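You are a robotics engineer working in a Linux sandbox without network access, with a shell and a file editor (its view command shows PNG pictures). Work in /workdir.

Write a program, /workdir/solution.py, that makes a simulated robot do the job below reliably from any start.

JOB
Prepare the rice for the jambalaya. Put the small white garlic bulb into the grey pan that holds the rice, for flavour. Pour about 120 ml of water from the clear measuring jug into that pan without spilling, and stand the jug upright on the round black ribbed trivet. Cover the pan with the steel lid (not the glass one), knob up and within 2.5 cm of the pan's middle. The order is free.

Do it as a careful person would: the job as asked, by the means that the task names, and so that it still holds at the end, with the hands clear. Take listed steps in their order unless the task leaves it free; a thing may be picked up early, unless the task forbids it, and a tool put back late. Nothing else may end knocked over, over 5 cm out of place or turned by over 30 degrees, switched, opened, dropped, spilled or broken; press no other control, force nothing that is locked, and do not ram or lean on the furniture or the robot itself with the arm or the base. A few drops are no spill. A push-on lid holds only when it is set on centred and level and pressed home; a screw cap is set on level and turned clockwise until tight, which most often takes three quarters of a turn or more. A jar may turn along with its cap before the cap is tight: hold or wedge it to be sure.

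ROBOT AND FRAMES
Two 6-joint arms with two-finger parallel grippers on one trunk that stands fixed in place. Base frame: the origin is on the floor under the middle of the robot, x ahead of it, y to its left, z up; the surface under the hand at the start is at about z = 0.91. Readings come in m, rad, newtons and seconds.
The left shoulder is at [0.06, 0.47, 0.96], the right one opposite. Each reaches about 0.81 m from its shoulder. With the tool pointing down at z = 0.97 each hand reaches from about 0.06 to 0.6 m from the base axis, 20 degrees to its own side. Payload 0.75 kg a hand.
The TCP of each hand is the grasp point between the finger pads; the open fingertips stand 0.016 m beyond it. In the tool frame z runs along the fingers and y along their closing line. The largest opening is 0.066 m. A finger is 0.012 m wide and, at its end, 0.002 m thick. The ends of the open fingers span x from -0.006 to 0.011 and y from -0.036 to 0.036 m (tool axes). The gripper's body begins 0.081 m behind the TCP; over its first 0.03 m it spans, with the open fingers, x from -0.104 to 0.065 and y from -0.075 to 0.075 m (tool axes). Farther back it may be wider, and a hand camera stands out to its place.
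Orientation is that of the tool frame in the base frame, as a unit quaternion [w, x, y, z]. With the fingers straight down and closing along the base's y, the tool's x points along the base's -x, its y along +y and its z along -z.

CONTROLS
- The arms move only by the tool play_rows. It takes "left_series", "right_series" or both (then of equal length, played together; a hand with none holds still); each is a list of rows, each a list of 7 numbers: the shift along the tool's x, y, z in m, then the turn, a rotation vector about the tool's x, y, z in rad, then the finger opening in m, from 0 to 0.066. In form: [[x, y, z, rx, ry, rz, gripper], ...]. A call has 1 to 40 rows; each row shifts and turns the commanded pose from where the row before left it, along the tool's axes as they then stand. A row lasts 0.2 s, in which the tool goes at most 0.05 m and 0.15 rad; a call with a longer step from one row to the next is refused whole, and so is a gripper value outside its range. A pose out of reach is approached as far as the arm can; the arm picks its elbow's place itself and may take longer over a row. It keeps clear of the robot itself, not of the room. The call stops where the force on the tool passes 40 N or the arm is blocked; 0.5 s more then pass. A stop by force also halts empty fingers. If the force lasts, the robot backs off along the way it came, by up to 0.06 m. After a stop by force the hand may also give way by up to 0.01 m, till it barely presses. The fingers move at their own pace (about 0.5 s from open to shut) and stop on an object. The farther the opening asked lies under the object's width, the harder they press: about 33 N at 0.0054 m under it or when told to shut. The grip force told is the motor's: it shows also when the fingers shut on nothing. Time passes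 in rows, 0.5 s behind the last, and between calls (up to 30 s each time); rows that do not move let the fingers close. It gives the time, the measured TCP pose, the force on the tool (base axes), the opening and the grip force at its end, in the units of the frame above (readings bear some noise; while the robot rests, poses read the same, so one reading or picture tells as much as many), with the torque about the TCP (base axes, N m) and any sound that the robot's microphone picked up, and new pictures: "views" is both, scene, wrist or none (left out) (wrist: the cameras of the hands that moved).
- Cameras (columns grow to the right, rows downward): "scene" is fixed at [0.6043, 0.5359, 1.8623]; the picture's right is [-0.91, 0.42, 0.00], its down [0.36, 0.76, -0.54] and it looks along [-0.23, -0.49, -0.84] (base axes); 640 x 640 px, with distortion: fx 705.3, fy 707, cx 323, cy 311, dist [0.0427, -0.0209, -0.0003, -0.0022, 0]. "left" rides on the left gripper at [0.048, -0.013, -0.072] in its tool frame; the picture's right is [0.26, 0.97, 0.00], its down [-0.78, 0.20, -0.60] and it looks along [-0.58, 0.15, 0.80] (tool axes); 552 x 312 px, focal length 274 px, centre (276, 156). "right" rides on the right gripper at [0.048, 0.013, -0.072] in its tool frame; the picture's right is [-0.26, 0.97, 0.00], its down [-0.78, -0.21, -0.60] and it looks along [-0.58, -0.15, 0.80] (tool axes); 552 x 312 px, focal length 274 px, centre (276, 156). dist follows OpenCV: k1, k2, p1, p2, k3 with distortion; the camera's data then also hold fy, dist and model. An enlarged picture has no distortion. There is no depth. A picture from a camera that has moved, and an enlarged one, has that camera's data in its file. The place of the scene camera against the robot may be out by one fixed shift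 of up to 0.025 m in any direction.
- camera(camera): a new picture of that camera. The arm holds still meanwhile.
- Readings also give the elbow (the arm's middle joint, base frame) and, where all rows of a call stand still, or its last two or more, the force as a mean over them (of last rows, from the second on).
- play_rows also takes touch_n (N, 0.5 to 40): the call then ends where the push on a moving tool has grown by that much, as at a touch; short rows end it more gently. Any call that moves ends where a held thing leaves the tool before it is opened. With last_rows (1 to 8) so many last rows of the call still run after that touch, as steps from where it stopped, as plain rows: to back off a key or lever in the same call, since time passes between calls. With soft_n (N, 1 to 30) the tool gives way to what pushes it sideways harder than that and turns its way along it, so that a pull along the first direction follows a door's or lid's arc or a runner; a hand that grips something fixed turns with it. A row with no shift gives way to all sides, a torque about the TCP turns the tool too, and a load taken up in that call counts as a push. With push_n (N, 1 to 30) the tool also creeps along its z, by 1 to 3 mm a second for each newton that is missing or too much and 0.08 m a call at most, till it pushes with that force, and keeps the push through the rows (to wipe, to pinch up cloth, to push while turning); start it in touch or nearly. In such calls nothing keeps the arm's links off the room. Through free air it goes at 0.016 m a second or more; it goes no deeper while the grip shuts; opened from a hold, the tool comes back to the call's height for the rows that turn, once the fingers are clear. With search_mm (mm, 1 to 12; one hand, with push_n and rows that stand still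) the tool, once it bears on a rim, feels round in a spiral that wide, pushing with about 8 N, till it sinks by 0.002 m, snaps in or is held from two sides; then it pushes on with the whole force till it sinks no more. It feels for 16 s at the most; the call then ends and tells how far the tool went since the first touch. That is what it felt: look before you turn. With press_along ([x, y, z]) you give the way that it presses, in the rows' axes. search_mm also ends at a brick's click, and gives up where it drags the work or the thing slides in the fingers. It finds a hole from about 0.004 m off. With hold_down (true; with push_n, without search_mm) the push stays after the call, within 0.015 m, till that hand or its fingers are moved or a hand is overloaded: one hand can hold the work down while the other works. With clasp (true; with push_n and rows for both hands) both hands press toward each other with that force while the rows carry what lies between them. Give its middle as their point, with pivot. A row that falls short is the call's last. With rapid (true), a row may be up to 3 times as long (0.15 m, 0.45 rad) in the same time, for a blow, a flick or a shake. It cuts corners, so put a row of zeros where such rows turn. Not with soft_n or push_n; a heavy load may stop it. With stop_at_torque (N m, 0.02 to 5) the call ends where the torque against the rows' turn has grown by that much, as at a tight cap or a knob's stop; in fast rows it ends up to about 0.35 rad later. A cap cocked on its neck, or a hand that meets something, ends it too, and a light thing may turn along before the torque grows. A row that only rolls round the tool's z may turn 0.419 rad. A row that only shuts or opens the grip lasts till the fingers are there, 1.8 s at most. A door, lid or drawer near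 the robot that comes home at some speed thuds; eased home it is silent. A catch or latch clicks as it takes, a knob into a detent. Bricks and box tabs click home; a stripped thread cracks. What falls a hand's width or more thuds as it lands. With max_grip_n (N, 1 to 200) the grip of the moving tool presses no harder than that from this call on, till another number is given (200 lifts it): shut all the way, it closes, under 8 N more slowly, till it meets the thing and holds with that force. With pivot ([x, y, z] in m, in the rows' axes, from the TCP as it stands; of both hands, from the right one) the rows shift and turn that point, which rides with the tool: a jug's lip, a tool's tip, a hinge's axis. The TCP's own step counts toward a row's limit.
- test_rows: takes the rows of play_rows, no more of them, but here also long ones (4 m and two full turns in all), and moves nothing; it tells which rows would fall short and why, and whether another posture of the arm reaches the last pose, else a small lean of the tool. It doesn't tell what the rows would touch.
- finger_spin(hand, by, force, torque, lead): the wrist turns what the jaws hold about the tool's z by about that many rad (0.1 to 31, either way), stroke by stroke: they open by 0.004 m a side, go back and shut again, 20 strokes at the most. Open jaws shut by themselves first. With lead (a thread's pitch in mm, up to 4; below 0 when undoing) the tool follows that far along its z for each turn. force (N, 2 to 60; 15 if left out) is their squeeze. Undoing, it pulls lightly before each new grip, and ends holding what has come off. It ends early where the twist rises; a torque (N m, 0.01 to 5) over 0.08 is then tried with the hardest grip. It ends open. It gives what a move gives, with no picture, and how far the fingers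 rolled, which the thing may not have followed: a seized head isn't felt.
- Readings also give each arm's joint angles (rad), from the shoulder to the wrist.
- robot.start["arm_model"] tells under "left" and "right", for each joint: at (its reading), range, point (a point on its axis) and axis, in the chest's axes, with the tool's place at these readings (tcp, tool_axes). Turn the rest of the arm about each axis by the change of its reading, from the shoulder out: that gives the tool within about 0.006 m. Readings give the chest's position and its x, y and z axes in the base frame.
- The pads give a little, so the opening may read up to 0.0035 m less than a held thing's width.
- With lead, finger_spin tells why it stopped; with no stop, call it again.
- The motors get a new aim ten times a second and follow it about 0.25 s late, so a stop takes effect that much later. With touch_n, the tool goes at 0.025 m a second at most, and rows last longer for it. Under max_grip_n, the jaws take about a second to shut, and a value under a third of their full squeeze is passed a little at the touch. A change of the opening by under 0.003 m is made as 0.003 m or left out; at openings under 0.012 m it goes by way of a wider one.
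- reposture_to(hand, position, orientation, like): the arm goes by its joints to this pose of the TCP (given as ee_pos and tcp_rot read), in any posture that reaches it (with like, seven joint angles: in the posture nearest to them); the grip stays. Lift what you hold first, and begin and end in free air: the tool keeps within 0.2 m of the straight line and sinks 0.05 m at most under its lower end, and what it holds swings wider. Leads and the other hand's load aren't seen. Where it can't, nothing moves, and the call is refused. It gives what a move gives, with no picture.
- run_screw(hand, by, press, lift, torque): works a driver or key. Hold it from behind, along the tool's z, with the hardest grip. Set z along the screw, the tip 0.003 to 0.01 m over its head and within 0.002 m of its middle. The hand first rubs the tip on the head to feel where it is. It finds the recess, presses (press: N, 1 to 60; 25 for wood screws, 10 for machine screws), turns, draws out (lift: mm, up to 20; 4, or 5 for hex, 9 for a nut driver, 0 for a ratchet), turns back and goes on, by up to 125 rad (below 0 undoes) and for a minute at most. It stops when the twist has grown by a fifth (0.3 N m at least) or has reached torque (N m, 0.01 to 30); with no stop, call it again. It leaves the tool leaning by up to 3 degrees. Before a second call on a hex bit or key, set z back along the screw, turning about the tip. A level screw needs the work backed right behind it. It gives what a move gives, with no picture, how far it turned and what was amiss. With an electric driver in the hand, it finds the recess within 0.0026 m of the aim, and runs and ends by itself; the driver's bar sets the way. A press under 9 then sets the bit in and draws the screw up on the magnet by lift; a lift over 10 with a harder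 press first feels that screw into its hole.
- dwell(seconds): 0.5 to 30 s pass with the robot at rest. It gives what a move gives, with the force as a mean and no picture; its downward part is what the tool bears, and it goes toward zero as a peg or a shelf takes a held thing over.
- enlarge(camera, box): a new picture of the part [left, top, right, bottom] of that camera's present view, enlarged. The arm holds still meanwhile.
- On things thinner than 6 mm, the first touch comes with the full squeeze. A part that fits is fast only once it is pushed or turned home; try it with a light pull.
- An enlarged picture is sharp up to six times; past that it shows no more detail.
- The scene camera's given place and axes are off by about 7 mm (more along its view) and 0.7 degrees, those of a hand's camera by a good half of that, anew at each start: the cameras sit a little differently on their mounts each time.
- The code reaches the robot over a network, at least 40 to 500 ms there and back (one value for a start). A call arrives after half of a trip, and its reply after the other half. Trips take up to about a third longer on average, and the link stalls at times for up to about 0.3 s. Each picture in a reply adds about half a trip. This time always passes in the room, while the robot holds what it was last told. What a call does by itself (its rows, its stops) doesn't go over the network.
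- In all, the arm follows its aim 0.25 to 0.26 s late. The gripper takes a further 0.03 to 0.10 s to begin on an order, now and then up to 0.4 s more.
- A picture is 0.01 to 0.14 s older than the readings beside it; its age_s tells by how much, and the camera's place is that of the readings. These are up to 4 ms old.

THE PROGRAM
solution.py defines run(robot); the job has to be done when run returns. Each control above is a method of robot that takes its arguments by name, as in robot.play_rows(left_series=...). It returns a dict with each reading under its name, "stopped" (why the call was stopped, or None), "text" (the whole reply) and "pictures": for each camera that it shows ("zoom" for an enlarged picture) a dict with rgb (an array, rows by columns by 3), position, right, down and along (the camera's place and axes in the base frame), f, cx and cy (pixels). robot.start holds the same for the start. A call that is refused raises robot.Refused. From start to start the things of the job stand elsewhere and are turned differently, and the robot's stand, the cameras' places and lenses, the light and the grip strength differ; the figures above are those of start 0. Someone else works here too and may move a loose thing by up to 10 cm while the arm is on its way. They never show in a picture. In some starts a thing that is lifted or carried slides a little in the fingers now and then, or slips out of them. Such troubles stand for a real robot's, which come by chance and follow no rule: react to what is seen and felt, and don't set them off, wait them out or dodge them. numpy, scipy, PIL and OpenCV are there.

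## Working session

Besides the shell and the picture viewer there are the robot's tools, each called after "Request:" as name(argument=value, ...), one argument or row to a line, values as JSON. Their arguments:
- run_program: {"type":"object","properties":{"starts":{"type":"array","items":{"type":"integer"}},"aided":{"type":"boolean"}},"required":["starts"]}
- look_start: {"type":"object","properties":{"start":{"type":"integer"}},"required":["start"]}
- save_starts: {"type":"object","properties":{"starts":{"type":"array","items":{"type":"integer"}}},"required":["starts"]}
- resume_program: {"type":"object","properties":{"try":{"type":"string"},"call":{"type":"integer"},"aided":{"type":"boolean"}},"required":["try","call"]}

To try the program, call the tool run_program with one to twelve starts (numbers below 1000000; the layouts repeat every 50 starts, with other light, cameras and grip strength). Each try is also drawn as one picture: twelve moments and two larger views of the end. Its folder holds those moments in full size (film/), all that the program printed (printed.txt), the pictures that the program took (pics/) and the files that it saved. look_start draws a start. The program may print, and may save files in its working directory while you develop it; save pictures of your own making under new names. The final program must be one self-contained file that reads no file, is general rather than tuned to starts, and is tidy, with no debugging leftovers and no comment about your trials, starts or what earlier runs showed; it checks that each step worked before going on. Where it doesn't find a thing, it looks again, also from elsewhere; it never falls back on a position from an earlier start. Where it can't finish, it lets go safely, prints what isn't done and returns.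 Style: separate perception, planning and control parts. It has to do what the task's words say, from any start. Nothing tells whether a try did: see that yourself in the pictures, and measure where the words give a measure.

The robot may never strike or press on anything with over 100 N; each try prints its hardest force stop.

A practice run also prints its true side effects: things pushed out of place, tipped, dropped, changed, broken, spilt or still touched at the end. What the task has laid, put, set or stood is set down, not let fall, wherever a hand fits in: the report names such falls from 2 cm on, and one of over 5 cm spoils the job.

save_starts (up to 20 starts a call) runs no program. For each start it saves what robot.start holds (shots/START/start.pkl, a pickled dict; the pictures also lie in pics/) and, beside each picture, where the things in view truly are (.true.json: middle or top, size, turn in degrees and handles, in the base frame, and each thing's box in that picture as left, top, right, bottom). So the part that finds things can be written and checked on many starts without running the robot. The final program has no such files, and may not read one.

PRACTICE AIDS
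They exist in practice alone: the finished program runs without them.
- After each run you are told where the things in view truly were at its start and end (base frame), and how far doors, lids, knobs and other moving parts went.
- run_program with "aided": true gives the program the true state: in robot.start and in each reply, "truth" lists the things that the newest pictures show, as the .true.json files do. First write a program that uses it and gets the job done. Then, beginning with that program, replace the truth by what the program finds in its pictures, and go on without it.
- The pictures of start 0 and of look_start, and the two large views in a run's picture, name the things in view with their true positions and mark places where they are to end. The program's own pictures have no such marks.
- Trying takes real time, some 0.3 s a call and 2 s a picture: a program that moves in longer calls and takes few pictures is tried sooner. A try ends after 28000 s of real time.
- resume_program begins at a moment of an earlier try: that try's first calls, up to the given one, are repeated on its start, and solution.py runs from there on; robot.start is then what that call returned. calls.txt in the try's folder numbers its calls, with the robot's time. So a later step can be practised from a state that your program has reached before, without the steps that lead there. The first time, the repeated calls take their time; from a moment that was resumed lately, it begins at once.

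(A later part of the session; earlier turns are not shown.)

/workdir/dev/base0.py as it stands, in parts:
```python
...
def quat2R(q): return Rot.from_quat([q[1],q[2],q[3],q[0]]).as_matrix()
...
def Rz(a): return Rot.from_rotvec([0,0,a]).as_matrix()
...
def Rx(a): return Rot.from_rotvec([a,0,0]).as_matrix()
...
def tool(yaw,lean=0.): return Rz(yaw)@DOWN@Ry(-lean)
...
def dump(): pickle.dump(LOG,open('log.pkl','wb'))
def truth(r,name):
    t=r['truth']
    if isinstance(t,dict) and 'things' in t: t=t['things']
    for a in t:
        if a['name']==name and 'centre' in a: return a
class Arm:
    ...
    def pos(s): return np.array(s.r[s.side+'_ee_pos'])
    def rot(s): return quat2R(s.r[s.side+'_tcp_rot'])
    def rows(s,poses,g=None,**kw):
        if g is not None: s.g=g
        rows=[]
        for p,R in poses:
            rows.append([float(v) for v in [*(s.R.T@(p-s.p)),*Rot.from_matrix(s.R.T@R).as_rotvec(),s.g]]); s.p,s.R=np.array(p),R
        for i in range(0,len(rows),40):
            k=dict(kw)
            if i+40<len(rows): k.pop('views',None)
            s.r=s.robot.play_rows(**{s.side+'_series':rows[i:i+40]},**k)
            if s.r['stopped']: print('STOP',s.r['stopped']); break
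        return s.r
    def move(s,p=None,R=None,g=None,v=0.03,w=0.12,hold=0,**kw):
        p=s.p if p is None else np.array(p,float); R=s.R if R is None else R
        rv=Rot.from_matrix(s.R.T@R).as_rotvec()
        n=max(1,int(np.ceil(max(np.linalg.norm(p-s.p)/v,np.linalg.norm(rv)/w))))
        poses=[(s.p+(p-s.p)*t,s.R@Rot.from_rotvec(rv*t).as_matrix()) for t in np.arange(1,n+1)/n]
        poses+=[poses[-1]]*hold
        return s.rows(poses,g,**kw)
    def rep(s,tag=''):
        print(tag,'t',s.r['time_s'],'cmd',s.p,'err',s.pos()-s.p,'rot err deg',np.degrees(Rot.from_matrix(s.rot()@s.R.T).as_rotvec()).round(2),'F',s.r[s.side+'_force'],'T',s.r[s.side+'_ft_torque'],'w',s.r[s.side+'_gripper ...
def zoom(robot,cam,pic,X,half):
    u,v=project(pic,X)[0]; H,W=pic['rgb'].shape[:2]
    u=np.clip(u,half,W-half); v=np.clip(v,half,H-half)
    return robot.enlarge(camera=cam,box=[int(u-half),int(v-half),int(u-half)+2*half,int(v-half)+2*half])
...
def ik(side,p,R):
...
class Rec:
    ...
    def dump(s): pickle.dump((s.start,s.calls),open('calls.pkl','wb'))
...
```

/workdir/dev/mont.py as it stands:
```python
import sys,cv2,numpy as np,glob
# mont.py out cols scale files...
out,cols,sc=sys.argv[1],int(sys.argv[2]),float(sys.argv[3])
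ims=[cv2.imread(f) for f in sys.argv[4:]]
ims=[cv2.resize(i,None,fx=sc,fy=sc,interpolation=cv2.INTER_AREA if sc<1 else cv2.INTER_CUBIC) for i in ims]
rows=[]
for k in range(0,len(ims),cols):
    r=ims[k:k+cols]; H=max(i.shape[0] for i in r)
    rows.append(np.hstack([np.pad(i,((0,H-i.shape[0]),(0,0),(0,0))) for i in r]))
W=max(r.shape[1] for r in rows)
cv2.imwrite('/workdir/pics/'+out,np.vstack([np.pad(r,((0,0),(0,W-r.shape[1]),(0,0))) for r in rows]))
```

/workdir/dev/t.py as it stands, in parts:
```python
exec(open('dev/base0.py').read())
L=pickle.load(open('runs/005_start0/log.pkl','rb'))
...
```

View /workdir/pics/a.png

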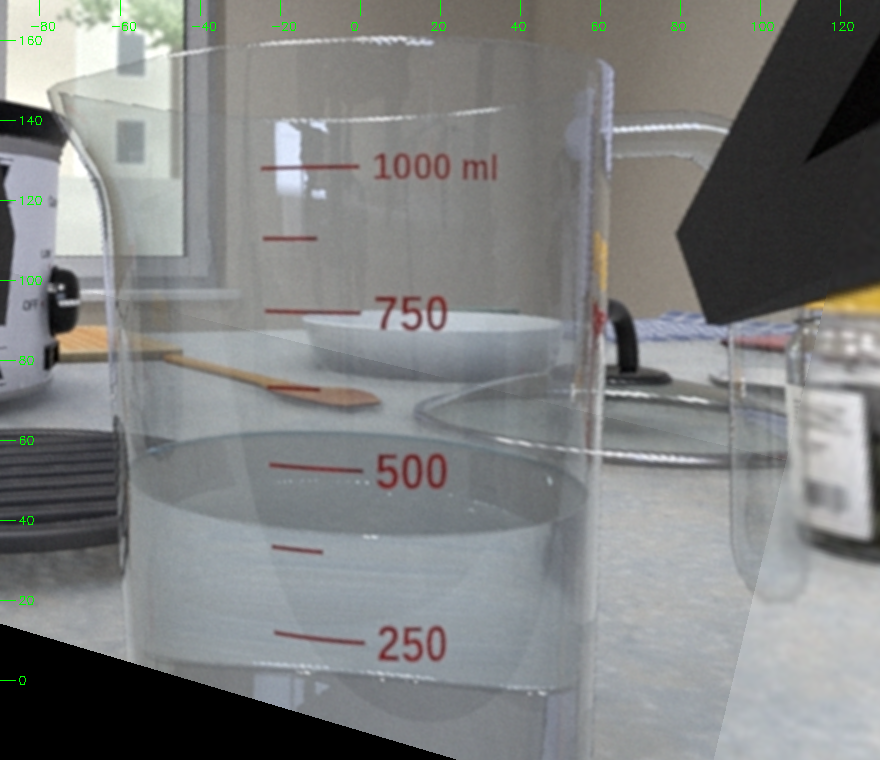

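Request:
run_program(
  starts=[2,6,7,10,24,33],
  aided=true,
)

```text
start 2: the program ran to its end; ended at 2 s after 5 calls; force stops 0; side effects: none; picture: runs/007_start2/film.png
truly, at the start (base frame, m): garlic bulb middle [0.309, 0.247, 0.936], turned -82.0 degrees; rice pan middle [0.509, 0.04, 0.962], turned -4.0 degrees; measuring jug middle [0.35, -0.212, 0.982], turned 177.0 degrees; trivet top [0.557, -0.247, 0.928], turned 83.0 degrees; steel lid middle [0.535, 0.273, 0.937], turned -9.0 degrees; rice pan rim top [0.509, 0.04, 1.014], turned -4.0 degrees; lid middle [0.44, -0.53, 1.004], turned 90.0 degrees; lid middle [0.41, -0.6, 1.004], turned 90.0 degrees; oregano jar middle [0.44, -0.53, 0.96], turned 90.0 degrees; paprika jar middle [0.41, -0.6, 0.96], turned 90.0 degrees; pepper mill middle [0.38, -0.75, 1.0], turned 90.0 degrees; trivet middle [0.557, -0.247, 0.919], turned 83.0 degrees; hot sauce bottle middle [0.4, -0.85, 1.001], turned 90.0 degrees
truly, at the end (base frame, m): garlic bulb middle [0.309, 0.247, 0.936], turned -82.0 degrees; rice pan middle [0.509, 0.04, 0.962], turned -4.0 degrees; measuring jug middle [0.35, -0.212, 0.982], turned 177.0 degrees; trivet top [0.557, -0.247, 0.928], turned 83.0 degrees; steel lid middle [0.535, 0.273, 0.937], turned -9.0 degrees; rice pan rim top [0.509, 0.04, 1.014], turned -4.0 degrees; lid middle [0.44, -0.53, 1.004], turned 90.0 degrees; lid middle [0.41, -0.6, 1.004], turned 90.0 degrees; oregano jar middle [0.44, -0.53, 0.96], turned 90.0 degrees; paprika jar middle [0.41, -0.6, 0.96], turned 90.0 degrees; pepper mill middle [0.38, -0.75, 1.0], turned 90.0 degrees; trivet middle [0.557, -0.247, 0.919], turned 83.0 degrees; hot sauce bottle middle [0.4,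 -0.85, 1.001], turned 90.0 degrees

start 6: the program ran to its end; ended at 1 s after 4 calls; force stops 0; side effects: none; picture: runs/007_start6/film.png
truly, at the start (base frame, m): garlic bulb middle [0.462, 0.332, 0.936], turned 141.0 degrees; rice pan middle [0.45, 0.05, 0.962], turned 90.0 degrees; measuring jug middle [0.363, -0.204, 0.982], turned 77.0 degrees; trivet top [0.59, -0.19, 0.928], turned 90.0 degrees; steel lid middle [0.638, 0.285, 0.937], turned -9.0 degrees; rice pan rim top [0.45, 0.05, 1.014], turned 90.0 degrees; lid middle [0.41, -0.55, 1.004], turned 90.0 degrees; lid middle [0.44, -0.48, 1.004], turned 90.0 degrees; paprika jar middle [0.41, -0.55, 0.96], turned 90.0 degrees; oregano jar middle [0.44, -0.48, 0.96], turned 90.0 degrees; salt shaker middle [0.43, -0.62, 0.954], turned 90.0 degrees; pepper mill middle [0.38, -0.7, 1.0], turned 90.0 degrees; hot sauce bottle middle [0.4, -0.8, 1.001], turned 90.0 degrees; glass lid middle [0.665, -0.57, 0.949], turned 115.0 degrees
truly, at the end (base frame, m): garlic bulb middle [0.462, 0.332, 0.936], turned 141.0 degrees; rice pan middle [0.45, 0.05, 0.962], turned 90.0 degrees; measuring jug middle [0.363, -0.204, 0.982], turned 77.0 degrees; trivet top [0.59, -0.19, 0.928], turned 90.0 degrees; steel lid middle [0.638, 0.285, 0.937], turned -9.0 degrees; rice pan rim top [0.45, 0.05, 1.014], turned 90.0 degrees; lid middle [0.41, -0.55, 1.004], turned 90.0 degrees; lid middle [0.44, -0.48, 1.004], turned 90.0 degrees; paprika jar middle [0.41, -0.55, 0.96], turned 90.0 degrees; oregano jar middle [0.44, -0.48, 0.96], turned 90.0 degrees; salt shaker middle [0.43, -0.62, 0.954], turned 90.0 degrees; pepper mill middle [0.38, -0.7, 1.0], turned 90.0 degrees; hot sauce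 bottle middle [0.4, -0.8, 1.001], turned 90.0 degrees; glass lid middle [0.665, -0.57, 0.949], turned 115.0 degrees

start 7: the program ran to its end; ended at 1 s after 4 calls; force stops 0; side effects: none; picture: runs/007_start7/film.png
truly, at the start (base frame, m): garlic bulb middle [0.492, 0.266, 0.936], turned 78.0 degrees; rice pan middle [0.418, 0.061, 0.962], turned -1.0 degrees; measuring jug middle [0.366, -0.268, 0.982], turned -82.0 degrees; trivet top [0.569, -0.189, 0.928], turned 179.0 degrees; steel lid middle [0.715, 0.285, 0.937], turned 112.0 degrees; rice pan rim top [0.418, 0.061, 1.014], turned -1.0 degrees; lid middle [0.41, -0.55, 1.004], turned 90.0 degrees; lid middle [0.44, -0.48, 1.004], turned 90.0 degrees; paprika jar middle [0.41, -0.55, 0.96], turned 90.0 degrees; oregano jar middle [0.44, -0.48, 0.96], turned 90.0 degrees; salt shaker middle [0.43, -0.62, 0.954], turned 90.0 degrees; pepper mill middle [0.38, -0.7, 1.0], turned 90.0 degrees; hot sauce bottle middle [0.4, -0.8, 1.001], turned 90.0 degrees; glass lid middle [0.665, -0.57, 0.949], turned 115.0 degrees
truly, at the end (base frame, m): garlic bulb middle [0.492, 0.266, 0.936], turned 78.0 degrees; rice pan middle [0.418, 0.061, 0.962], turned -1.0 degrees; measuring jug middle [0.366, -0.268, 0.982], turned -82.0 degrees; trivet top [0.569, -0.189, 0.928], turned 179.0 degrees; steel lid middle [0.715, 0.285, 0.937], turned 112.0 degrees; rice pan rim top [0.418, 0.061, 1.014], turned -1.0 degrees; lid middle [0.41, -0.55, 1.004], turned 90.0 degrees; lid middle [0.44, -0.48, 1.004], turned 90.0 degrees; paprika jar middle [0.41, -0.55, 0.96], turned 90.0 degrees; oregano jar middle [0.44, -0.48, 0.96], turned 90.0 degrees; salt shaker middle [0.43, -0.62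, 0.954], turned 90.0 degrees; pepper mill middle [0.38, -0.7, 1.0], turned 90.0 degrees; hot sauce bottle middle [0.4, -0.8, 1.001], turned 90.0 degrees; glass lid middle [0.665, -0.57, 0.949], turned 115.0 degrees

start 10: the program ran to its end; ended at 1 s after 5 calls; force stops 0; side effects: none; picture: runs/007_start10/film.png
truly, at the start (base frame, m): garlic bulb middle [0.433, 0.286, 0.936], turned 163.0 degrees; rice pan middle [0.522, 0.008, 0.962], turned -179.0 degrees; measuring jug middle [0.353, -0.291, 0.982], turned -85.0 degrees; trivet top [0.569, -0.275, 0.928], turned -89.0 degrees; steel lid middle [0.659, 0.352, 0.937], turned -12.0 degrees; rice pan rim top [0.522, 0.008, 1.014], turned -179.0 degrees; lid middle [0.44, -0.53, 1.004], turned 90.0 degrees; lid middle [0.41, -0.6, 1.004], turned 90.0 degrees; oregano jar middle [0.44, -0.53, 0.96], turned 90.0 degrees; paprika jar middle [0.41, -0.6, 0.96], turned 90.0 degrees; pepper mill middle [0.38, -0.75, 1.0], turned 90.0 degrees; trivet middle [0.569, -0.275, 0.919], turned -89.0 degrees; hot sauce bottle middle [0.4, -0.85, 1.001], turned 90.0 degrees
truly, at the end (base frame, m): garlic bulb middle [0.433, 0.286, 0.936], turned 163.0 degrees; rice pan middle [0.522, 0.008, 0.962], turned -179.0 degrees; measuring jug middle [0.353, -0.291, 0.982], turned -85.0 degrees; trivet top [0.569, -0.275, 0.928], turned -89.0 degrees; steel lid middle [0.659, 0.352, 0.937], turned -12.0 degrees; rice pan rim top [0.522, 0.008, 1.014], turned -179.0 degrees; lid middle [0.44, -0.53, 1.004], turned 90.0 degrees; lid middle [0.41, -0.6, 1.004], turned 90.0 degrees; oregano jar middle [0.44, -0.53, 0.96], turned 90.0 degrees; paprika jar middle [0.41, -0.6, 0.96], turned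 90.0 degrees; pepper mill middle [0.38, -0.75, 1.0], turned 90.0 degrees; trivet middle [0.569, -0.275, 0.919], turned -89.0 degrees; hot sauce bottle middle [0.4, -0.85, 1.001], turned 90.0 degrees

start 24: the program ran to its end; ended at 1 s after 5 calls; force stops 0; side effects: none; picture: runs/007_start24/film.png
truly, at the start (base frame, m): garlic bulb middle [0.39, 0.192, 0.936], turned 160.0 degrees; rice pan middle [0.406, -0.029, 0.962], turned 4.0 degrees; measuring jug middle [0.34, -0.302, 0.982], turned -100.0 degrees; trivet top [0.582, -0.319, 0.928], turned -2.0 degrees; steel lid middle [0.566, 0.294, 0.937], turned 25.0 degrees; rice pan rim top [0.406, -0.029, 1.014], turned 4.0 degrees; lid middle [0.44, -0.58, 1.004], turned 90.0 degrees; oregano jar middle [0.44, -0.58, 0.96], turned 90.0 degrees; paprika jar middle [0.41, -0.65, 0.96], turned 90.0 degrees; pepper mill middle [0.38, -0.8, 1.0], turned 90.0 degrees; trivet middle [0.582, -0.319, 0.919], turned -2.0 degrees; onion middle [0.4, 0.84, 0.949], turned 90.0 degrees
truly, at the end (base frame, m): garlic bulb middle [0.39, 0.192, 0.936], turned 160.0 degrees; rice pan middle [0.406, -0.029, 0.962], turned 4.0 degrees; measuring jug middle [0.34, -0.302, 0.982], turned -100.0 degrees; trivet top [0.582, -0.319, 0.928], turned -2.0 degrees; steel lid middle [0.566, 0.294, 0.937], turned 25.0 degrees; rice pan rim top [0.406, -0.029, 1.014], turned 4.0 degrees; lid middle [0.44, -0.58, 1.004], turned 90.0 degrees; oregano jar middle [0.44, -0.58, 0.96], turned 90.0 degrees; paprika jar middle [0.41, -0.65, 0.96], turned 90.0 degrees; pepper mill middle [0.38, -0.8, 1.0], turned 90.0 degrees; trivet middle [0.582, -0.319, 0.919], turned -2.0 degrees; onion middle [0.4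, 0.84, 0.949], turned 90.0 degrees

start 33: the program ran to its end; ended at 1 s after 5 calls; force stops 0; side effects: none; picture: runs/007_start33/film.png
truly, at the start (base frame, m): garlic bulb middle [0.432, 0.201, 0.936], turned -161.0 degrees; rice pan middle [0.4, -0.028, 0.962], turned 87.0 degrees; measuring jug middle [0.392, -0.275, 0.982], turned -70.0 degrees; trivet top [0.59, -0.24, 0.928], turned 90.0 degrees; steel lid middle [0.606, 0.242, 0.937], turned 102.0 degrees; rice pan rim top [0.4, -0.028, 1.014], turned 87.0 degrees; lid middle [0.44, -0.53, 1.004], turned 90.0 degrees; lid middle [0.41, -0.6, 1.004], turned 90.0 degrees; oregano jar middle [0.44, -0.53, 0.96], turned 90.0 degrees; paprika jar middle [0.41, -0.6, 0.96], turned 90.0 degrees; salt shaker middle [0.43, -0.67, 0.954], turned 90.0 degrees; pepper mill middle [0.38, -0.75, 1.0], turned 90.0 degrees; hot sauce bottle middle [0.4, -0.85, 1.001], turned 90.0 degrees; trivet middle [0.59, -0.24, 0.919], turned 90.0 degrees
truly, at the end (base frame, m): garlic bulb middle [0.432, 0.201, 0.936], turned -161.0 degrees; rice pan middle [0.4, -0.028, 0.962], turned 87.0 degrees; measuring jug middle [0.392, -0.275, 0.982], turned -70.0 degrees; trivet top [0.59, -0.24, 0.928], turned 90.0 degrees; steel lid middle [0.606, 0.242, 0.937], turned 102.0 degrees; rice pan rim top [0.4, -0.028, 1.014], turned 87.0 degrees; lid middle [0.44, -0.53, 1.004], turned 90.0 degrees; lid middle [0.41, -0.6, 1.004], turned 90.0 degrees; oregano jar middle [0.44, -0.53, 0.96], turned 90.0 degrees; paprika jar middle [0.41, -0.6, 0.96], turned 90.0 degrees; salt shaker middle [0.43, -0.67, 0.954], turned 90.0 degrees; pepper mill middle [0.38, -0.75, 1.0], turned 90.0 degrees;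 hot sauce bottle middle [0.4, -0.85, 1.001], turned 90.0 degrees; trivet middle [0.59, -0.24, 0.919], turned 90.0 degrees
```

```bash
cd /workdir; python3 dev/mont.py a.png 3 0.9 $(for s in 2 6 7 10 24 33; do echo runs/007_start$s/pics/001_zoom.png; done)
```

```text
(no output)
```

View /workdir/pics/a.png

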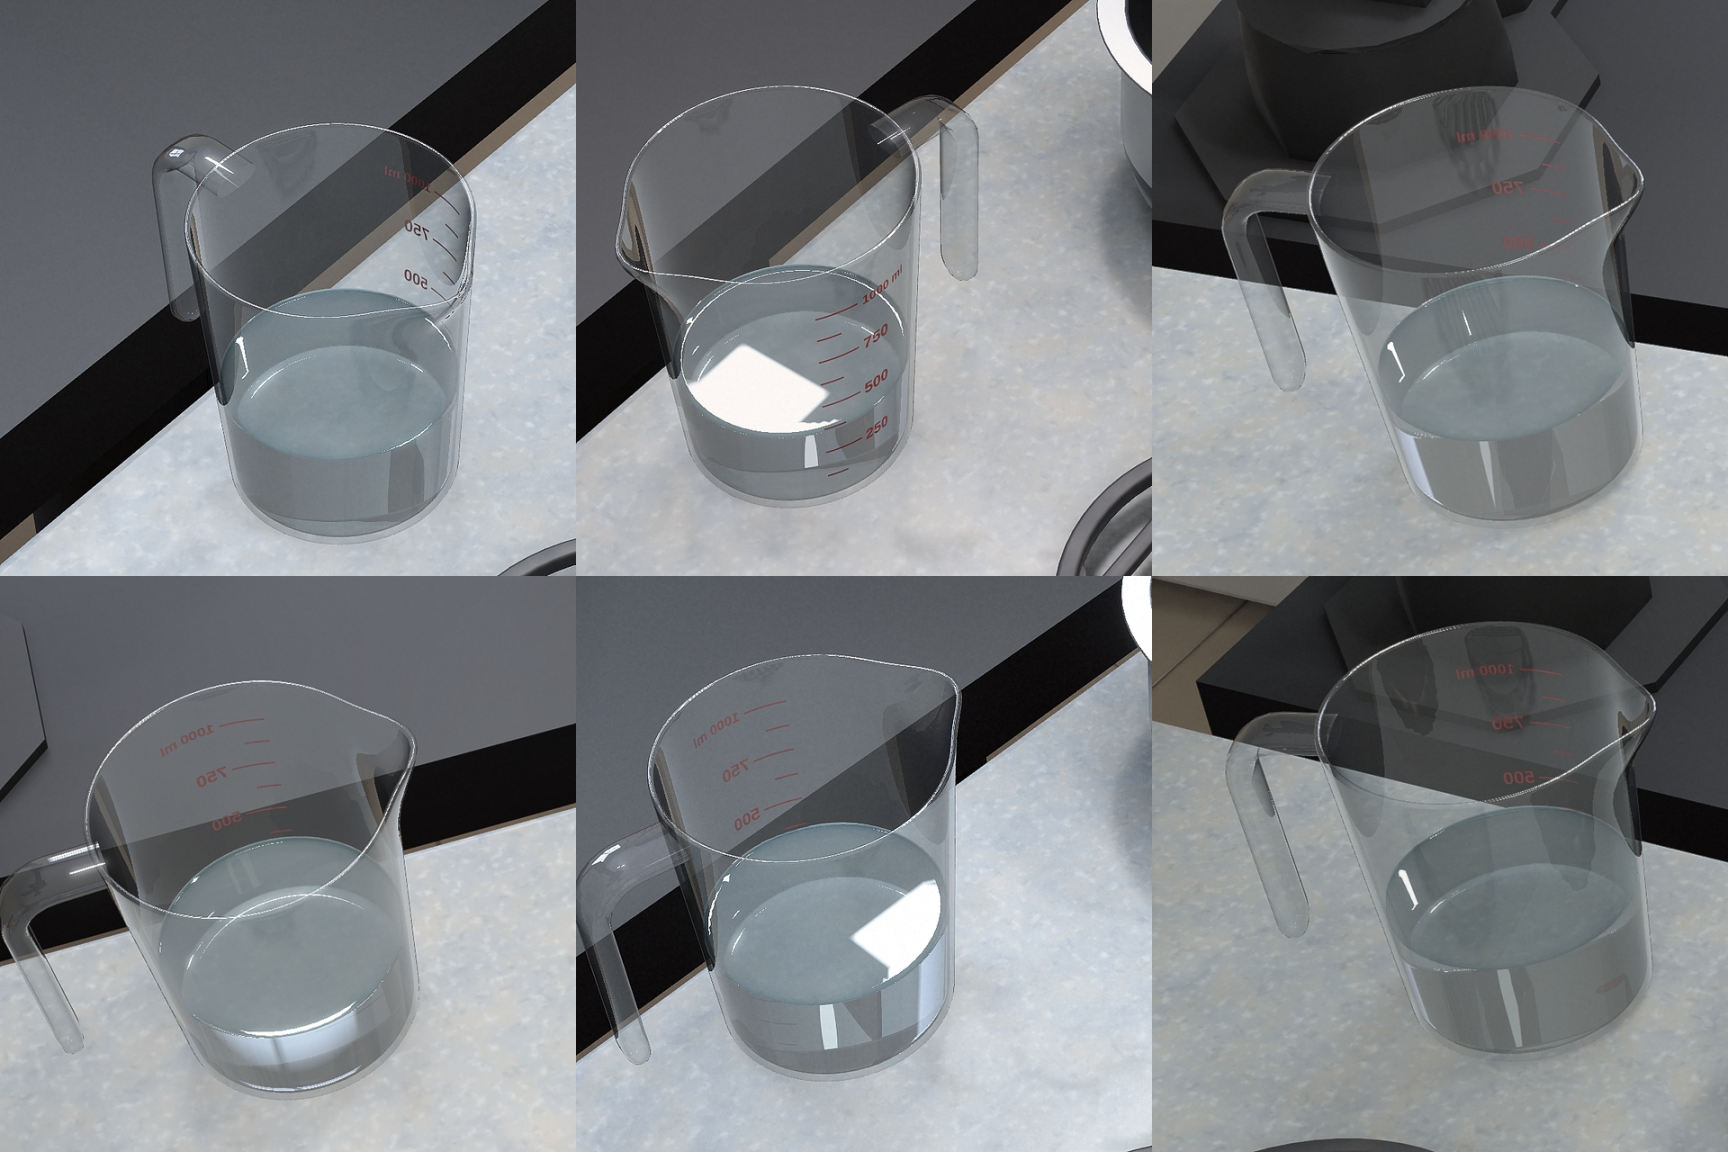

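```bash
cd /workdir; python3 - <<'E'
s=open('dev/base0.py').read()
s=s.replace("            if s.r['stopped']: print('STOP',s.r['stopped']); break\n","            if 'is now the measured' in s.r['text']: s.p,s.R=s.pos(),s.rot(); break\n")
s+='''
def js(r):
    J=truth(r,'measuring jug')
    return 'jug None' if J is None else 'jug c %s yaw %d tilt %d foot %.3f'%(J['centre'],J['yaw'],J['tilt'],J['foot_top_z'][0])
def jugframe(r):
    J=truth(r,'measuring jug'); a=np.radians(J['yaw']); d=np.array([np.cos(a),np.sin(a),0]); c=np.array(J['centre'])-0.013*d; c[2]=J['foot_top_z'][0]
    return c,a
'''
open('dev/base0.py','w').write(s)
E
cat > dev/e5.py <<'E'
def run(robot):
    robot=Rec(robot); st=robot.start; sc=st['pictures']['scene']
    A=Arm(robot,'right')
    r=st
    A.move([0.25,-0.38,1.16])
    for kind,b,z,depth in [('B',45,0.085,0.012),('B',65,0.085,0.01),('B',90,0.085,0.008),('B',45,0.085,0.03),('A',0,0.145,0.03),('A',50,0.145,0.03)]:
        c,a=jugframe(r)
        if kind=='A': a-=np.radians(28)
        d=Rz(a)[:,0]
        h=c+d*(0.0935 if kind=='B' else 0.058)+[0,0,z]
        R=tool(a+np.pi/2,np.radians(b)); p=h+R[:,2]*depth
        pre=p-R[:,2]*0.075
        A.move([pre[0],pre[1],max(A.p[2],pre[2])],R,g=0.036)
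        A.move(pre,R,hold=1); A.move(A.p+(pre-A.pos()),hold=1,views='wrist'); A.move(A.p+p-pre,v=0.012,hold=1); 
        A.move(A.p+(p-A.pos()),hold=1,views='both'); print('==',kind,b,z,depth,js(A.r),A.pos()-p)
        A.move(g=0,hold=1); A.move(hold=2,views='scene'); print('shut',A.r['right_gripper_width'],A.r['right_grip_force'],js(A.r))
        p0=A.p.copy()
        A.move(p0+[0,0,0.055],v=0.008,hold=2,views='both'); print('lift',A.r['right_gripper_width'],A.pos()-p,js(A.r))
        zoom(robot,'scene',sc,c+[0,0,0.12]+d*0.04,100)
        robot.dwell(seconds=15); r=robot.camera(camera='scene'); print('wait',js(r))
        A.move(p0,v=0.006,hold=2,views='scene'); print('down',js(A.r))
        A.move(g=0.036,hold=2); A.move(A.p+pre-p,v=0.015,views='scene'); r=A.r; print('off',js(r))
        A.move([A.p[0],A.p[1],1.13])
    robot.dump()
E
cat dev/base0.py dev/e5.py > solution.py
```

```text
(no output)
```

Request:
run_program(
  starts=[54],
  aided=true,
)

```text
start 54: the program ran to its end; ended at 232 s after 91 calls; force stops 1, the hardest at 40 N; side effects: none; picture: runs/008_start54/film.png
truly, at the start (base frame, m): garlic bulb middle [0.417, 0.184, 0.936], turned 107.0 degrees; rice pan middle [0.38, -0.034, 0.962], turned 89.0 degrees; measuring jug middle [0.358, -0.262, 0.982], turned -90.0 degrees; trivet top [0.59, -0.29, 0.928], turned 90.0 degrees; steel lid middle [0.587, 0.293, 0.937], turned 72.0 degrees; rice pan rim top [0.38, -0.034, 1.014], turned 89.0 degrees; lid middle [0.44, -0.58, 1.004], turned 90.0 degrees; oregano jar middle [0.44, -0.58, 0.96], turned 90.0 degrees; paprika jar middle [0.41, -0.65, 0.96], turned 90.0 degrees; pepper mill middle [0.38, -0.8, 1.0], turned 90.0 degrees; trivet middle [0.59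, -0.29, 0.919], turned 90.0 degrees; onion middle [0.4, 0.84, 0.949], turned 90.0 degrees
truly, at the end (base frame, m): garlic bulb middle [0.417, 0.184, 0.936], turned 107.0 degrees; rice pan middle [0.38, -0.034, 0.962], turned 89.0 degrees; measuring jug middle [0.483, -0.268, 0.997], turned -71.0 degrees; trivet top [0.592, -0.291, 0.928], turned 90.0 degrees; steel lid middle [0.587, 0.293, 0.937], turned 72.0 degrees; rice pan rim top [0.38, -0.034, 1.014], turned 89.0 degrees; trivet middle [0.592, -0.291, 0.919], turned 90.0 degrees; onion middle [0.4, 0.84, 0.949], turned 90.0 degrees
truly, parts that move: heat dial turns from 0 (shut) to 180 (open) degrees: 0 at the start, 0 to 0 on the way, 0 at the end
g c [0.378, -0.265, 0.982] yaw -88 tilt 0 foot 0.910
off jug c [0.389, -0.267, 0.982] yaw -90 tilt 0 foot 0.910
== B 65 0.085 0.01 jug c [0.4, -0.26, 0.982] yaw -83 tilt 0 foot 0.910 [-0.0001  0.0005 -0.005 ]
shut 0.0099 32.8 jug c [0.402, -0.263, 0.983] yaw -84 tilt 0 foot 0.910
lift 0.0099 [0.0016 0.0017 0.0384] jug c [0.411, -0.266, 1.011] yaw -90 tilt 9 foot 0.924
wait jug c [0.413, -0.266, 1.016] yaw -90 tilt 9 foot 0.929
down jug c [0.412, -0.264, 0.986] yaw -90 tilt 4 foot 0.907
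off jug c [0.415, -0.267, 0.982] yaw -93 tilt 0 foot 0.910
== B 90 0.085 0.008 jug c [0.424, -0.263, 0.982] yaw -86 tilt 0 foot 0.910 [ 0.0006 -0.0021 -0.0004]
shut 0.0097 32.6 jug c [0.424, -0.257, 0.983] yaw -85 tilt 0 foot 0.910
lift 0.0097 [0.0015 0.0015 0.0381] jug c [0.429, -0.259, 1.012] yaw -89 tilt 6 foot 0.930
wait jug c [0.43, -0.258, 1.017] yaw -89 tilt 6 foot 0.935
down jug c [0.43, -0.256, 0.984] yaw -88 tilt 2 foot 0.909
off jug c [0.431, -0.257, 0.982] yaw -89 tilt 0 foot 0.910
  [51 play_rows] ['stopped in row 2 (right hand): the force on the tool passed its limit at 40 N (the readings are from after the stop); the commanded pose is now the measured one']
== B 45 0.085 0.03 jug c [0.464, -0.249, 0.982] yaw -87 tilt 0 foot 0.910 [0.0072 0.0067 0.0224]
shut 0.0097 32.9 jug c [0.464, -0.249, 0.983] yaw -87 tilt 0 foot 0.910
lift 0.0097 [0.0062 0.0057 0.0561] jug c [0.466, -0.252, 1.01] yaw -90 tilt 3 foot 0.932
wait jug c [0.467, -0.251, 1.016] yaw -90 tilt 3 foot 0.938
down jug c [0.469, -0.25, 0.997] yaw -88 tilt 7 foot 0.916
off jug c [0.467, -0.243, 0.993] yaw -81 tilt 12 foot 0.901
== A 0 0.145 0.03 jug c [0.467, -0.243, 0.993] yaw -80 tilt 12 foot 0.901 [-0.0016 -0.0003  0.0034]
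shut 0.004 32.9 jug c [0.469, -0.249, 0.995] yaw -73 tilt 10 foot 0.905
lift 0.0032 [-0.0018  0.0008  0.0575] jug c [0.471, -0.255, 1.041] yaw -77 tilt 10 foot 0.952
wait jug c [0.472, -0.256, 1.042] yaw -77 tilt 10 foot 0.952
down jug c [0.473, -0.254, 0.996] yaw -76 tilt 10 foot 0.906
off jug c [0.467, -0.259, 0.993] yaw -70 tilt 13 foot 0.900
== A 50 0.145 0.03 jug c [0.474, -0.269, 0.996] yaw -54 tilt 11 foot 0.905 [0.0012 0.0008 0.0013]
shut 0.0076 32.9 jug c [0.491, -0.27, 0.999] yaw -73 tilt 16 foot 0.904
lift 0.0074 [0.0066 0.0015 0.0328] jug c [0.494, -0.272, 1.028] yaw -73 tilt 15 foot 0.931
wait jug c [0.494, -0.272, 1.034] yaw -73 tilt 15 foot 0.937
down jug c [0.494, -0.271, 1.001] yaw -73 tilt 17 foot 0.902
off jug c [0.483, -0.268, 0.997] yaw -71 tilt 21 foot 0.895
```

```bash
cd /workdir/runs/008_start54; head -8 printed.txt;  python3 /workdir/dev/mont.py a.png 3 0.75 $(ls pics/*zoom.png | head -6);  python3 /workdir/dev/mont.py b.png 3 0.8 $(ls pics/*right.png | head -10 | tail -9)
```

```text
== B 45 0.085 0.012 jug c [0.376, -0.255, 0.982] yaw -86 tilt 0 foot 0.910 [0.0032 0.0035 0.0084]
shut 0.0095 32.9 jug c [0.379, -0.26, 0.983] yaw -89 tilt 0 foot 0.910
lift 0.0095 [-0.0013 -0.0047  0.0273] jug c [0.373, -0.271, 0.99] yaw -90 tilt 7 foot 0.905
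wait jug c [0.374, -0.27, 0.994] yaw -90 tilt 7 foot 0.910
down jug c [0.378, -0.265, 0.982] yaw -88 tilt 0 foot 0.910
off jug c [0.389, -0.267, 0.982] yaw -90 tilt 0 foot 0.910
== B 65 0.085 0.01 jug c [0.4, -0.26, 0.982] yaw -83 tilt 0 foot 0.910 [-0.0001  0.0005 -0.005 ]
shut 0.0099 32.8 jug c [0.402, -0.263, 0.983] yaw -84 tilt 0 foot 0.910
```

View /workdir/pics/a.png

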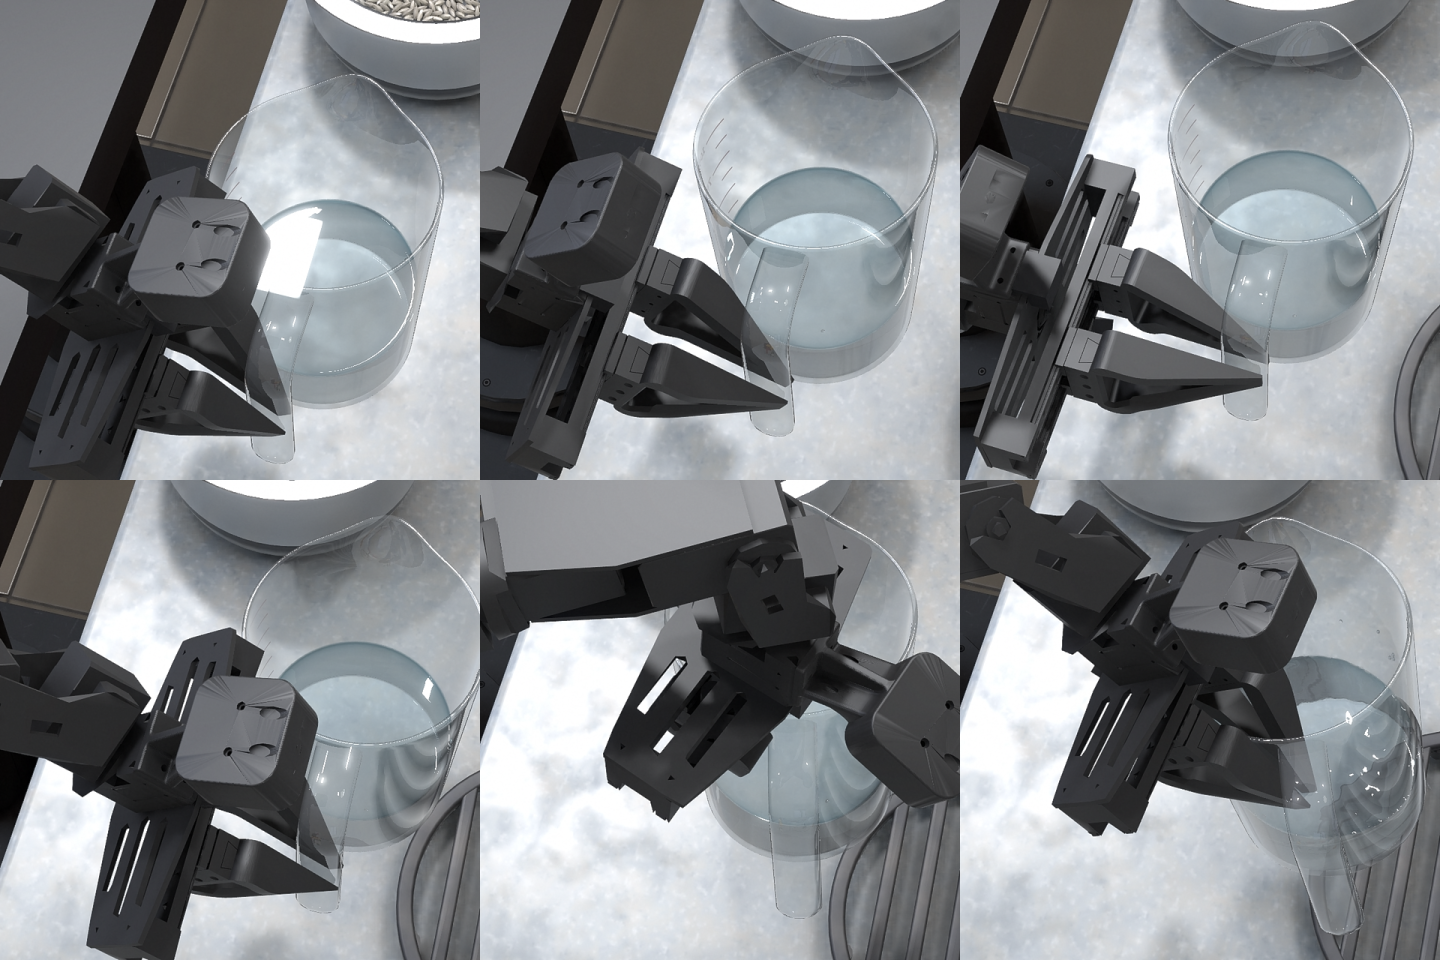

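View /workdir/pics/b.png

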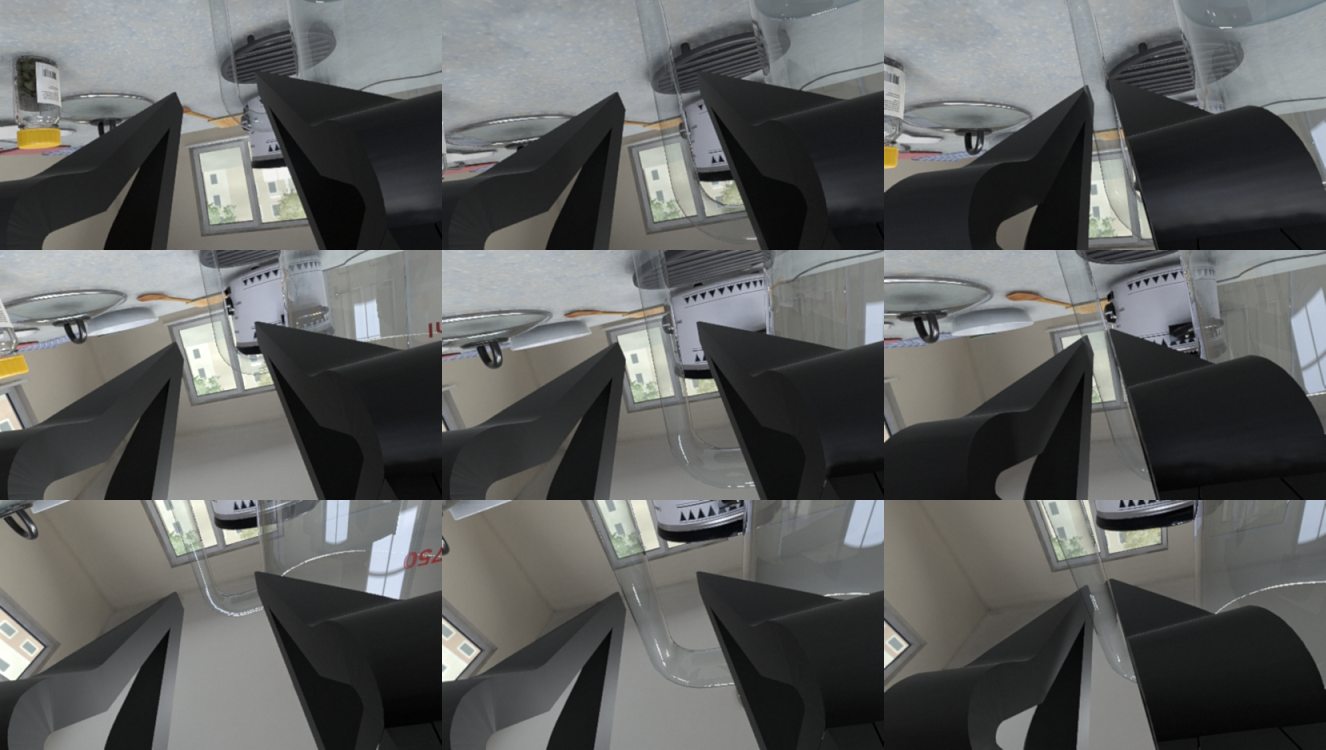

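```bash
cd /workdir
cat >> dev/base0.py <<'E'
def unit(v): v=np.array(v,float); return v/np.linalg.norm(v)
def cam_in_tool(st,side):
    p=st['pictures'][side]; R=quat2R(st[side+'_tcp_rot']); 
    return R.T@(p['position']-np.array(st[side+'_ee_pos'])),R.T@np.stack([p['right'],p['down'],p['along']],1)
def look_pose(st,side,eye,target,up=(0,0,1),dip=0.0):
    t,C=cam_in_tool(st,side); a=unit(np.array(target)-eye); d=unit(np.array(up)-a*(a@np.array(up))); W=np.stack([np.cross(d,a),d,a],1)@Rx(-dip)
    R=Rot.from_matrix(W@C.T).as_matrix(); return np.array(eye)-R@t,R
E
cat > dev/e6.py <<'E'
def run(robot):
    robot=Rec(robot); st=robot.start; sc=st['pictures']['scene']
    A=Arm(robot,'right'); B=Arm(robot,'left')
    P=np.array(truth(st,'rice pan')['centre']); P[2]=1.014
    A.move([0.25,-0.38,1.16])
    c,a=jugframe(st); d=Rz(a)[:,0]
    zoom(robot,'scene',sc,c+[0,0,0.07],75)
    h=c+d*0.096+[0,0,0.095]
    R=tool(a+np.pi/2,np.radians(70)); p=h+R[:,2]*0.008; pre=p-R[:,2]*0.06
    A.move([pre[0],pre[1],max(A.p[2],pre[2])],R,g=0.028)
    A.move(pre,R,hold=1); A.move(A.p+(pre-A.pos()),hold=1,views='wrist'); A.move(A.p+p-pre,v=0.012,hold=1,views='both'); print(js(A.r))
    A.move(g=0,hold=1); A.move(hold=2,views='scene'); print('shut',A.r['right_gripper_width'],A.r['right_grip_force'],js(A.r))
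    c,a=jugframe(A.r); d=Rz(a)[:,0]
    lip=A.rot().T@(c-0.0735*d+[0,0,0.145]-A.pos())
    p0=A.p.copy()
    A.move(p0+[0,0,0.08],v=0.008,hold=2,views='both'); print('lift',js(A.r)); A.rep()
    pl,Rl=look_pose(st,'left',P+[-0.17,0.17,0.16],P+[0,-0.08,0.06]); print(ik('left',pl,Rl)); B.move(pl,Rl,views='wrist'); B.rep('left')
    ax=np.cross([0,0,1],-d)
    def pose(th):
        Rt=Rot.from_rotvec(ax*np.radians(th)).as_matrix()@R
        L=P+d*np.interp(th,[0,25,45],[0.11,0.08,0.035])+[0,0,np.interp(th,[0,25,42,60],[0.12,0.12,0.085,0.06])]
        return L-Rt@lip,Rt
    A.move(*pose(0),v=0.015)
    A.rows([pose(t) for t in np.arange(1,31,1.5)],views='scene'); print(30,js(A.r)); A.rep()
    last=30
    for th in [36,39,41,43,45,47,49,51,53]:
        A.rows([pose(t) for t in np.arange(last+0.5,th+0.01,0.5)]+[pose(th)]*8); last=th
        r=zoom(robot,'scene',sc,P+d*0.08+[0,0,0.08],110); print(th,js(r),np.degrees(Rot.from_matrix(A.rot()@A.R.T).as_rotvec()).round(2),A.pos()-A.p)
        robot.camera(camera='left')
    print(r['truth'])
    A.rows([pose(t) for t in np.arange(last,-5,-2.5)],views='both'); print(js(A.r))
    r=zoom(robot,'scene',sc,np.array(truth(A.r,'measuring jug')['centre']),85);robot.camera(camera='left')
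    robot.dump()
E
cat dev/base0.py dev/e6.py > solution.py
```

```text
(no output)
```

Request:
run_program(
  starts=[4],
  aided=true,
)

```text
start 4: the program ran to its end; ended at 73 s after 42 calls; force stops 0; side effects: water jug is still touched; picture: runs/009_start4/film.png
truly, at the start (base frame, m): garlic bulb middle [0.417, 0.184, 0.936], turned 107.0 degrees; rice pan middle [0.38, -0.034, 0.962], turned 89.0 degrees; measuring jug middle [0.358, -0.262, 0.982], turned -90.0 degrees; trivet top [0.59, -0.29, 0.928], turned 90.0 degrees; steel lid middle [0.587, 0.293, 0.937], turned 72.0 degrees; rice pan rim top [0.38, -0.034, 1.014], turned 89.0 degrees; lid middle [0.44, -0.58, 1.004], turned 90.0 degrees; lid middle [0.41, -0.65, 1.004], turned 90.0 degrees; oregano jar middle [0.44, -0.58, 0.96], turned 90.0 degrees; paprika jar middle [0.41, -0.65, 0.96], turned 90.0 degrees; pepper mill middle [0.38, -0.8, 1.0], turned 90.0 degrees; trivet middle [0.59, -0.29, 0.919], turned 90.0 degrees; onion middle [0.4, 0.84, 0.949], turned 90.0 degrees
truly, at the end (base frame, m): garlic bulb middle [0.417, 0.184, 0.936], turned 107.0 degrees; rice pan middle [0.38, -0.034, 0.962], turned 89.0 degrees; measuring jug middle [0.379, -0.228, 1.041], turned -90.0 degrees; trivet top [0.59, -0.29, 0.928], turned 90.0 degrees; steel lid middle [0.587, 0.293, 0.937], turned 72.0 degrees; rice pan rim top [0.38, -0.034, 1.014], turned 89.0 degrees; trivet middle [0.59, -0.29, 0.919], turned 90.0 degrees; lid middle [0.44, -0.58, 1.004], turned 90.0 degrees; oregano jar middle [0.44, -0.58, 0.96], turned 90.0 degrees; lid middle [0.41, -0.65, 1.004], turned 90.0 degrees; paprika jar middle [0.41, -0.65, 0.96], turned 90.0 degrees
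 -0.038]
30 jug c [0.377, -0.228, 1.093] yaw -92 tilt 35 foot 0.983
 t 27.3 cmd [ 0.3826 -0.2804  1.1609] err [-0.0021 -0.0012 -0.0086] rot err deg [-1.06  1.35  0.21] F [-4.1, -12.2, -10.0] T [-0.04, 0.01, 0.38] w 0.0059 21.8 q [1.028, -0.316, 0.0, 2.047, -1.286, 1.178, 1.051]
36 jug c [0.377, -0.214, 1.094] yaw -92 tilt 41 foot 0.983 [-1.04  1.15  0.32] [-0.0017  0.0002 -0.0083]
39 jug c [0.377, -0.209, 1.094] yaw -92 tilt 44 foot 0.982 [-1.06  1.2   0.11] [-0.0018 -0.0001 -0.0089]
41 jug c [0.376, -0.205, 1.094] yaw -92 tilt 46 foot 0.981 [-1.05  1.19  0.18] [-0.002  -0.0009 -0.0097]
43 jug c [0.376, -0.2, 1.096] yaw -93 tilt 48 foot 0.983 [-1.07  1.12  0.28] [-0.0018 -0.0004 -0.0087]
45 jug c [0.377, -0.195, 1.098] yaw -92 tilt 50 foot 0.985 [-0.85  1.21  0.36] [-0.0011 -0.     -0.0081]
47 jug c [0.376, -0.195, 1.1] yaw -93 tilt 52 foot 0.987 [-0.99  1.21  0.36] [-0.0014  0.0001 -0.0083]
49 jug c [0.377, -0.194, 1.103] yaw -93 tilt 53 foot 0.990 [-0.98  1.19  0.34] [-0.0008 -0.0002 -0.0071]
51 jug c [0.376, -0.194, 1.104] yaw -93 tilt 55 foot 0.991 [-0.89  1.2   0.38] [-0.0014 -0.0005 -0.0074]
53 jug c [0.376, -0.192, 1.105] yaw -93 tilt 57 foot 0.992 [-0.87  1.33  0.28] [-0.0013  0.0007 -0.0084]
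[{'name': 'garlic bulb', 'centre': [0.417, 0.184, 0.936], 'size': [0.056, 0.056, 0.051], 'yaw': 107.0, 'tilt': 0, 'foot_top_z': [0.91, 0.961]}, {'name': 'rice pan', 'centre': [0.38, -0.034, 0.962], 'size': [0.193, 0.193, 0.104], 'yaw': 89.0, 'tilt': 0, 'foot_top_z': [0.91, 1.014]}, {'name': 'measuring jug', 'centre': [0.376, -0.192, 1.105], 'size': [0.173, 0.12, 0.145], 'yaw': -93.0, 'tilt': 57, 'foot_top_z': [0.992, 1.217], 'handles': [[0.374, -0.229, 1.176]]}, {'name': 'trivet', 'top': [0.59, -0.29, 0.928], 'size': [0.122, 0.122], 'yaw': 90.0}, {'name': 'steel lid', 'centre': [0.587, 0.293, 0.937], 'size': [0.182, 0.177, 0.054], 'yaw': 72.0, 'tilt': 0, 'foot_top_z': [0.91, 0.964], 'handles': [[0.587, 0.293, 0.957]]}, {'name': 'rice pan rim', 'top': [0.38, -0.034, 1.014], 'size': [0.02, 0.02], 'yaw': 89.0}, {'name': 'trivet', 'centre': [0.59, -0.29, 0.919], 'size': [0.18, 0.18, 0.018], 'yaw': 90.0, 'tilt': 0, 'foot_top_z': [0.91, 0.928]}, {'name': 'lid', 'centre': [0.44, -0.58, 1.004], 'size': [0.039, 0.039, 0.018], 'yaw': 90.0, 'tilt': 0, 'foot_top_z': [0.995, 1.013]}, {'name': 'oregano jar', 'centre': [0.44, -0.58, 0.96], 'size': [0.043, 0.043, 0.1], 'yaw': 90.0, 'tilt': 0, 'foot_top_z': [0.91, 1.01]}]
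jug c [0.379, -0.228, 1.042] yaw -90 tilt 2 foot 0.966
```

```bash
cd /workdir/runs/009_start4; head -9 printed.txt | cut -c1-250; Z=($(ls pics/*zoom.png)); python3 /workdir/dev/mont.py a.png 3 0.75 ${Z[0]} ${Z[3]} ${Z[6]} ${Z[8]} ${Z[9]} ${Z[10]}; Z=($(ls pics/*left.png));  python3 /workdir/dev/mont.py b.png 2 1 ${Z[-7]} ${Z[-4]} ${Z[-2]} ${Z[-1]}
```

```text
jug c [0.361, -0.261, 0.983] yaw -90 tilt 0 foot 0.910
shut 0.0059 22.2 jug c [0.362, -0.261, 0.983] yaw -90 tilt 0 foot 0.910
lift jug c [0.362, -0.267, 1.036] yaw -91 tilt 7 foot 0.952
 t 17.1 cmd [ 0.3656 -0.3453  1.0796] err [-0.0011  0.0005 -0.0151] rot err deg [-2.81  1.6   0.41] F [5.8, 0.3, -14.2] T [-0.33, -0.08, 0.43] w 0.0059 22.0 q [0.82, -0.548, 0.0, 2.489, -1.401, 0.771, 1.669]
[array([ 1.166 , -0.0775,  1.4996, -0.1205,  1.1192, -0.0472])]
left t 21.0 cmd [0.2554 0.0689 1.1447] err [-0.0012  0.0042 -0.0051] rot err deg [ 1.42 -0.11  0.38] F [-5.3, 13.1, -8.8] T [0.23, 0.24, 0.05] w 0.0659 0.0 q [1.171, -0.08, 0.0, 1.513, -0.136, 1.133, -0.038]
30 jug c [0.377, -0.228, 1.093] yaw -92 tilt 35 foot 0.983
 t 27.3 cmd [ 0.3826 -0.2804  1.1609] err [-0.0021 -0.0012 -0.0086] rot err deg [-1.06  1.35  0.21] F [-4.1, -12.2, -10.0] T [-0.04, 0.01, 0.38] w 0.0059 21.8 q [1.028, -0.316, 0.0, 2.047, -1.286, 1.178, 1.051]
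36 jug c [0.377, -0.214, 1.094] yaw -92 tilt 41 foot 0.983 [-1.04  1.15  0.32] [-0.0017  0.0002 -0.0083]
```

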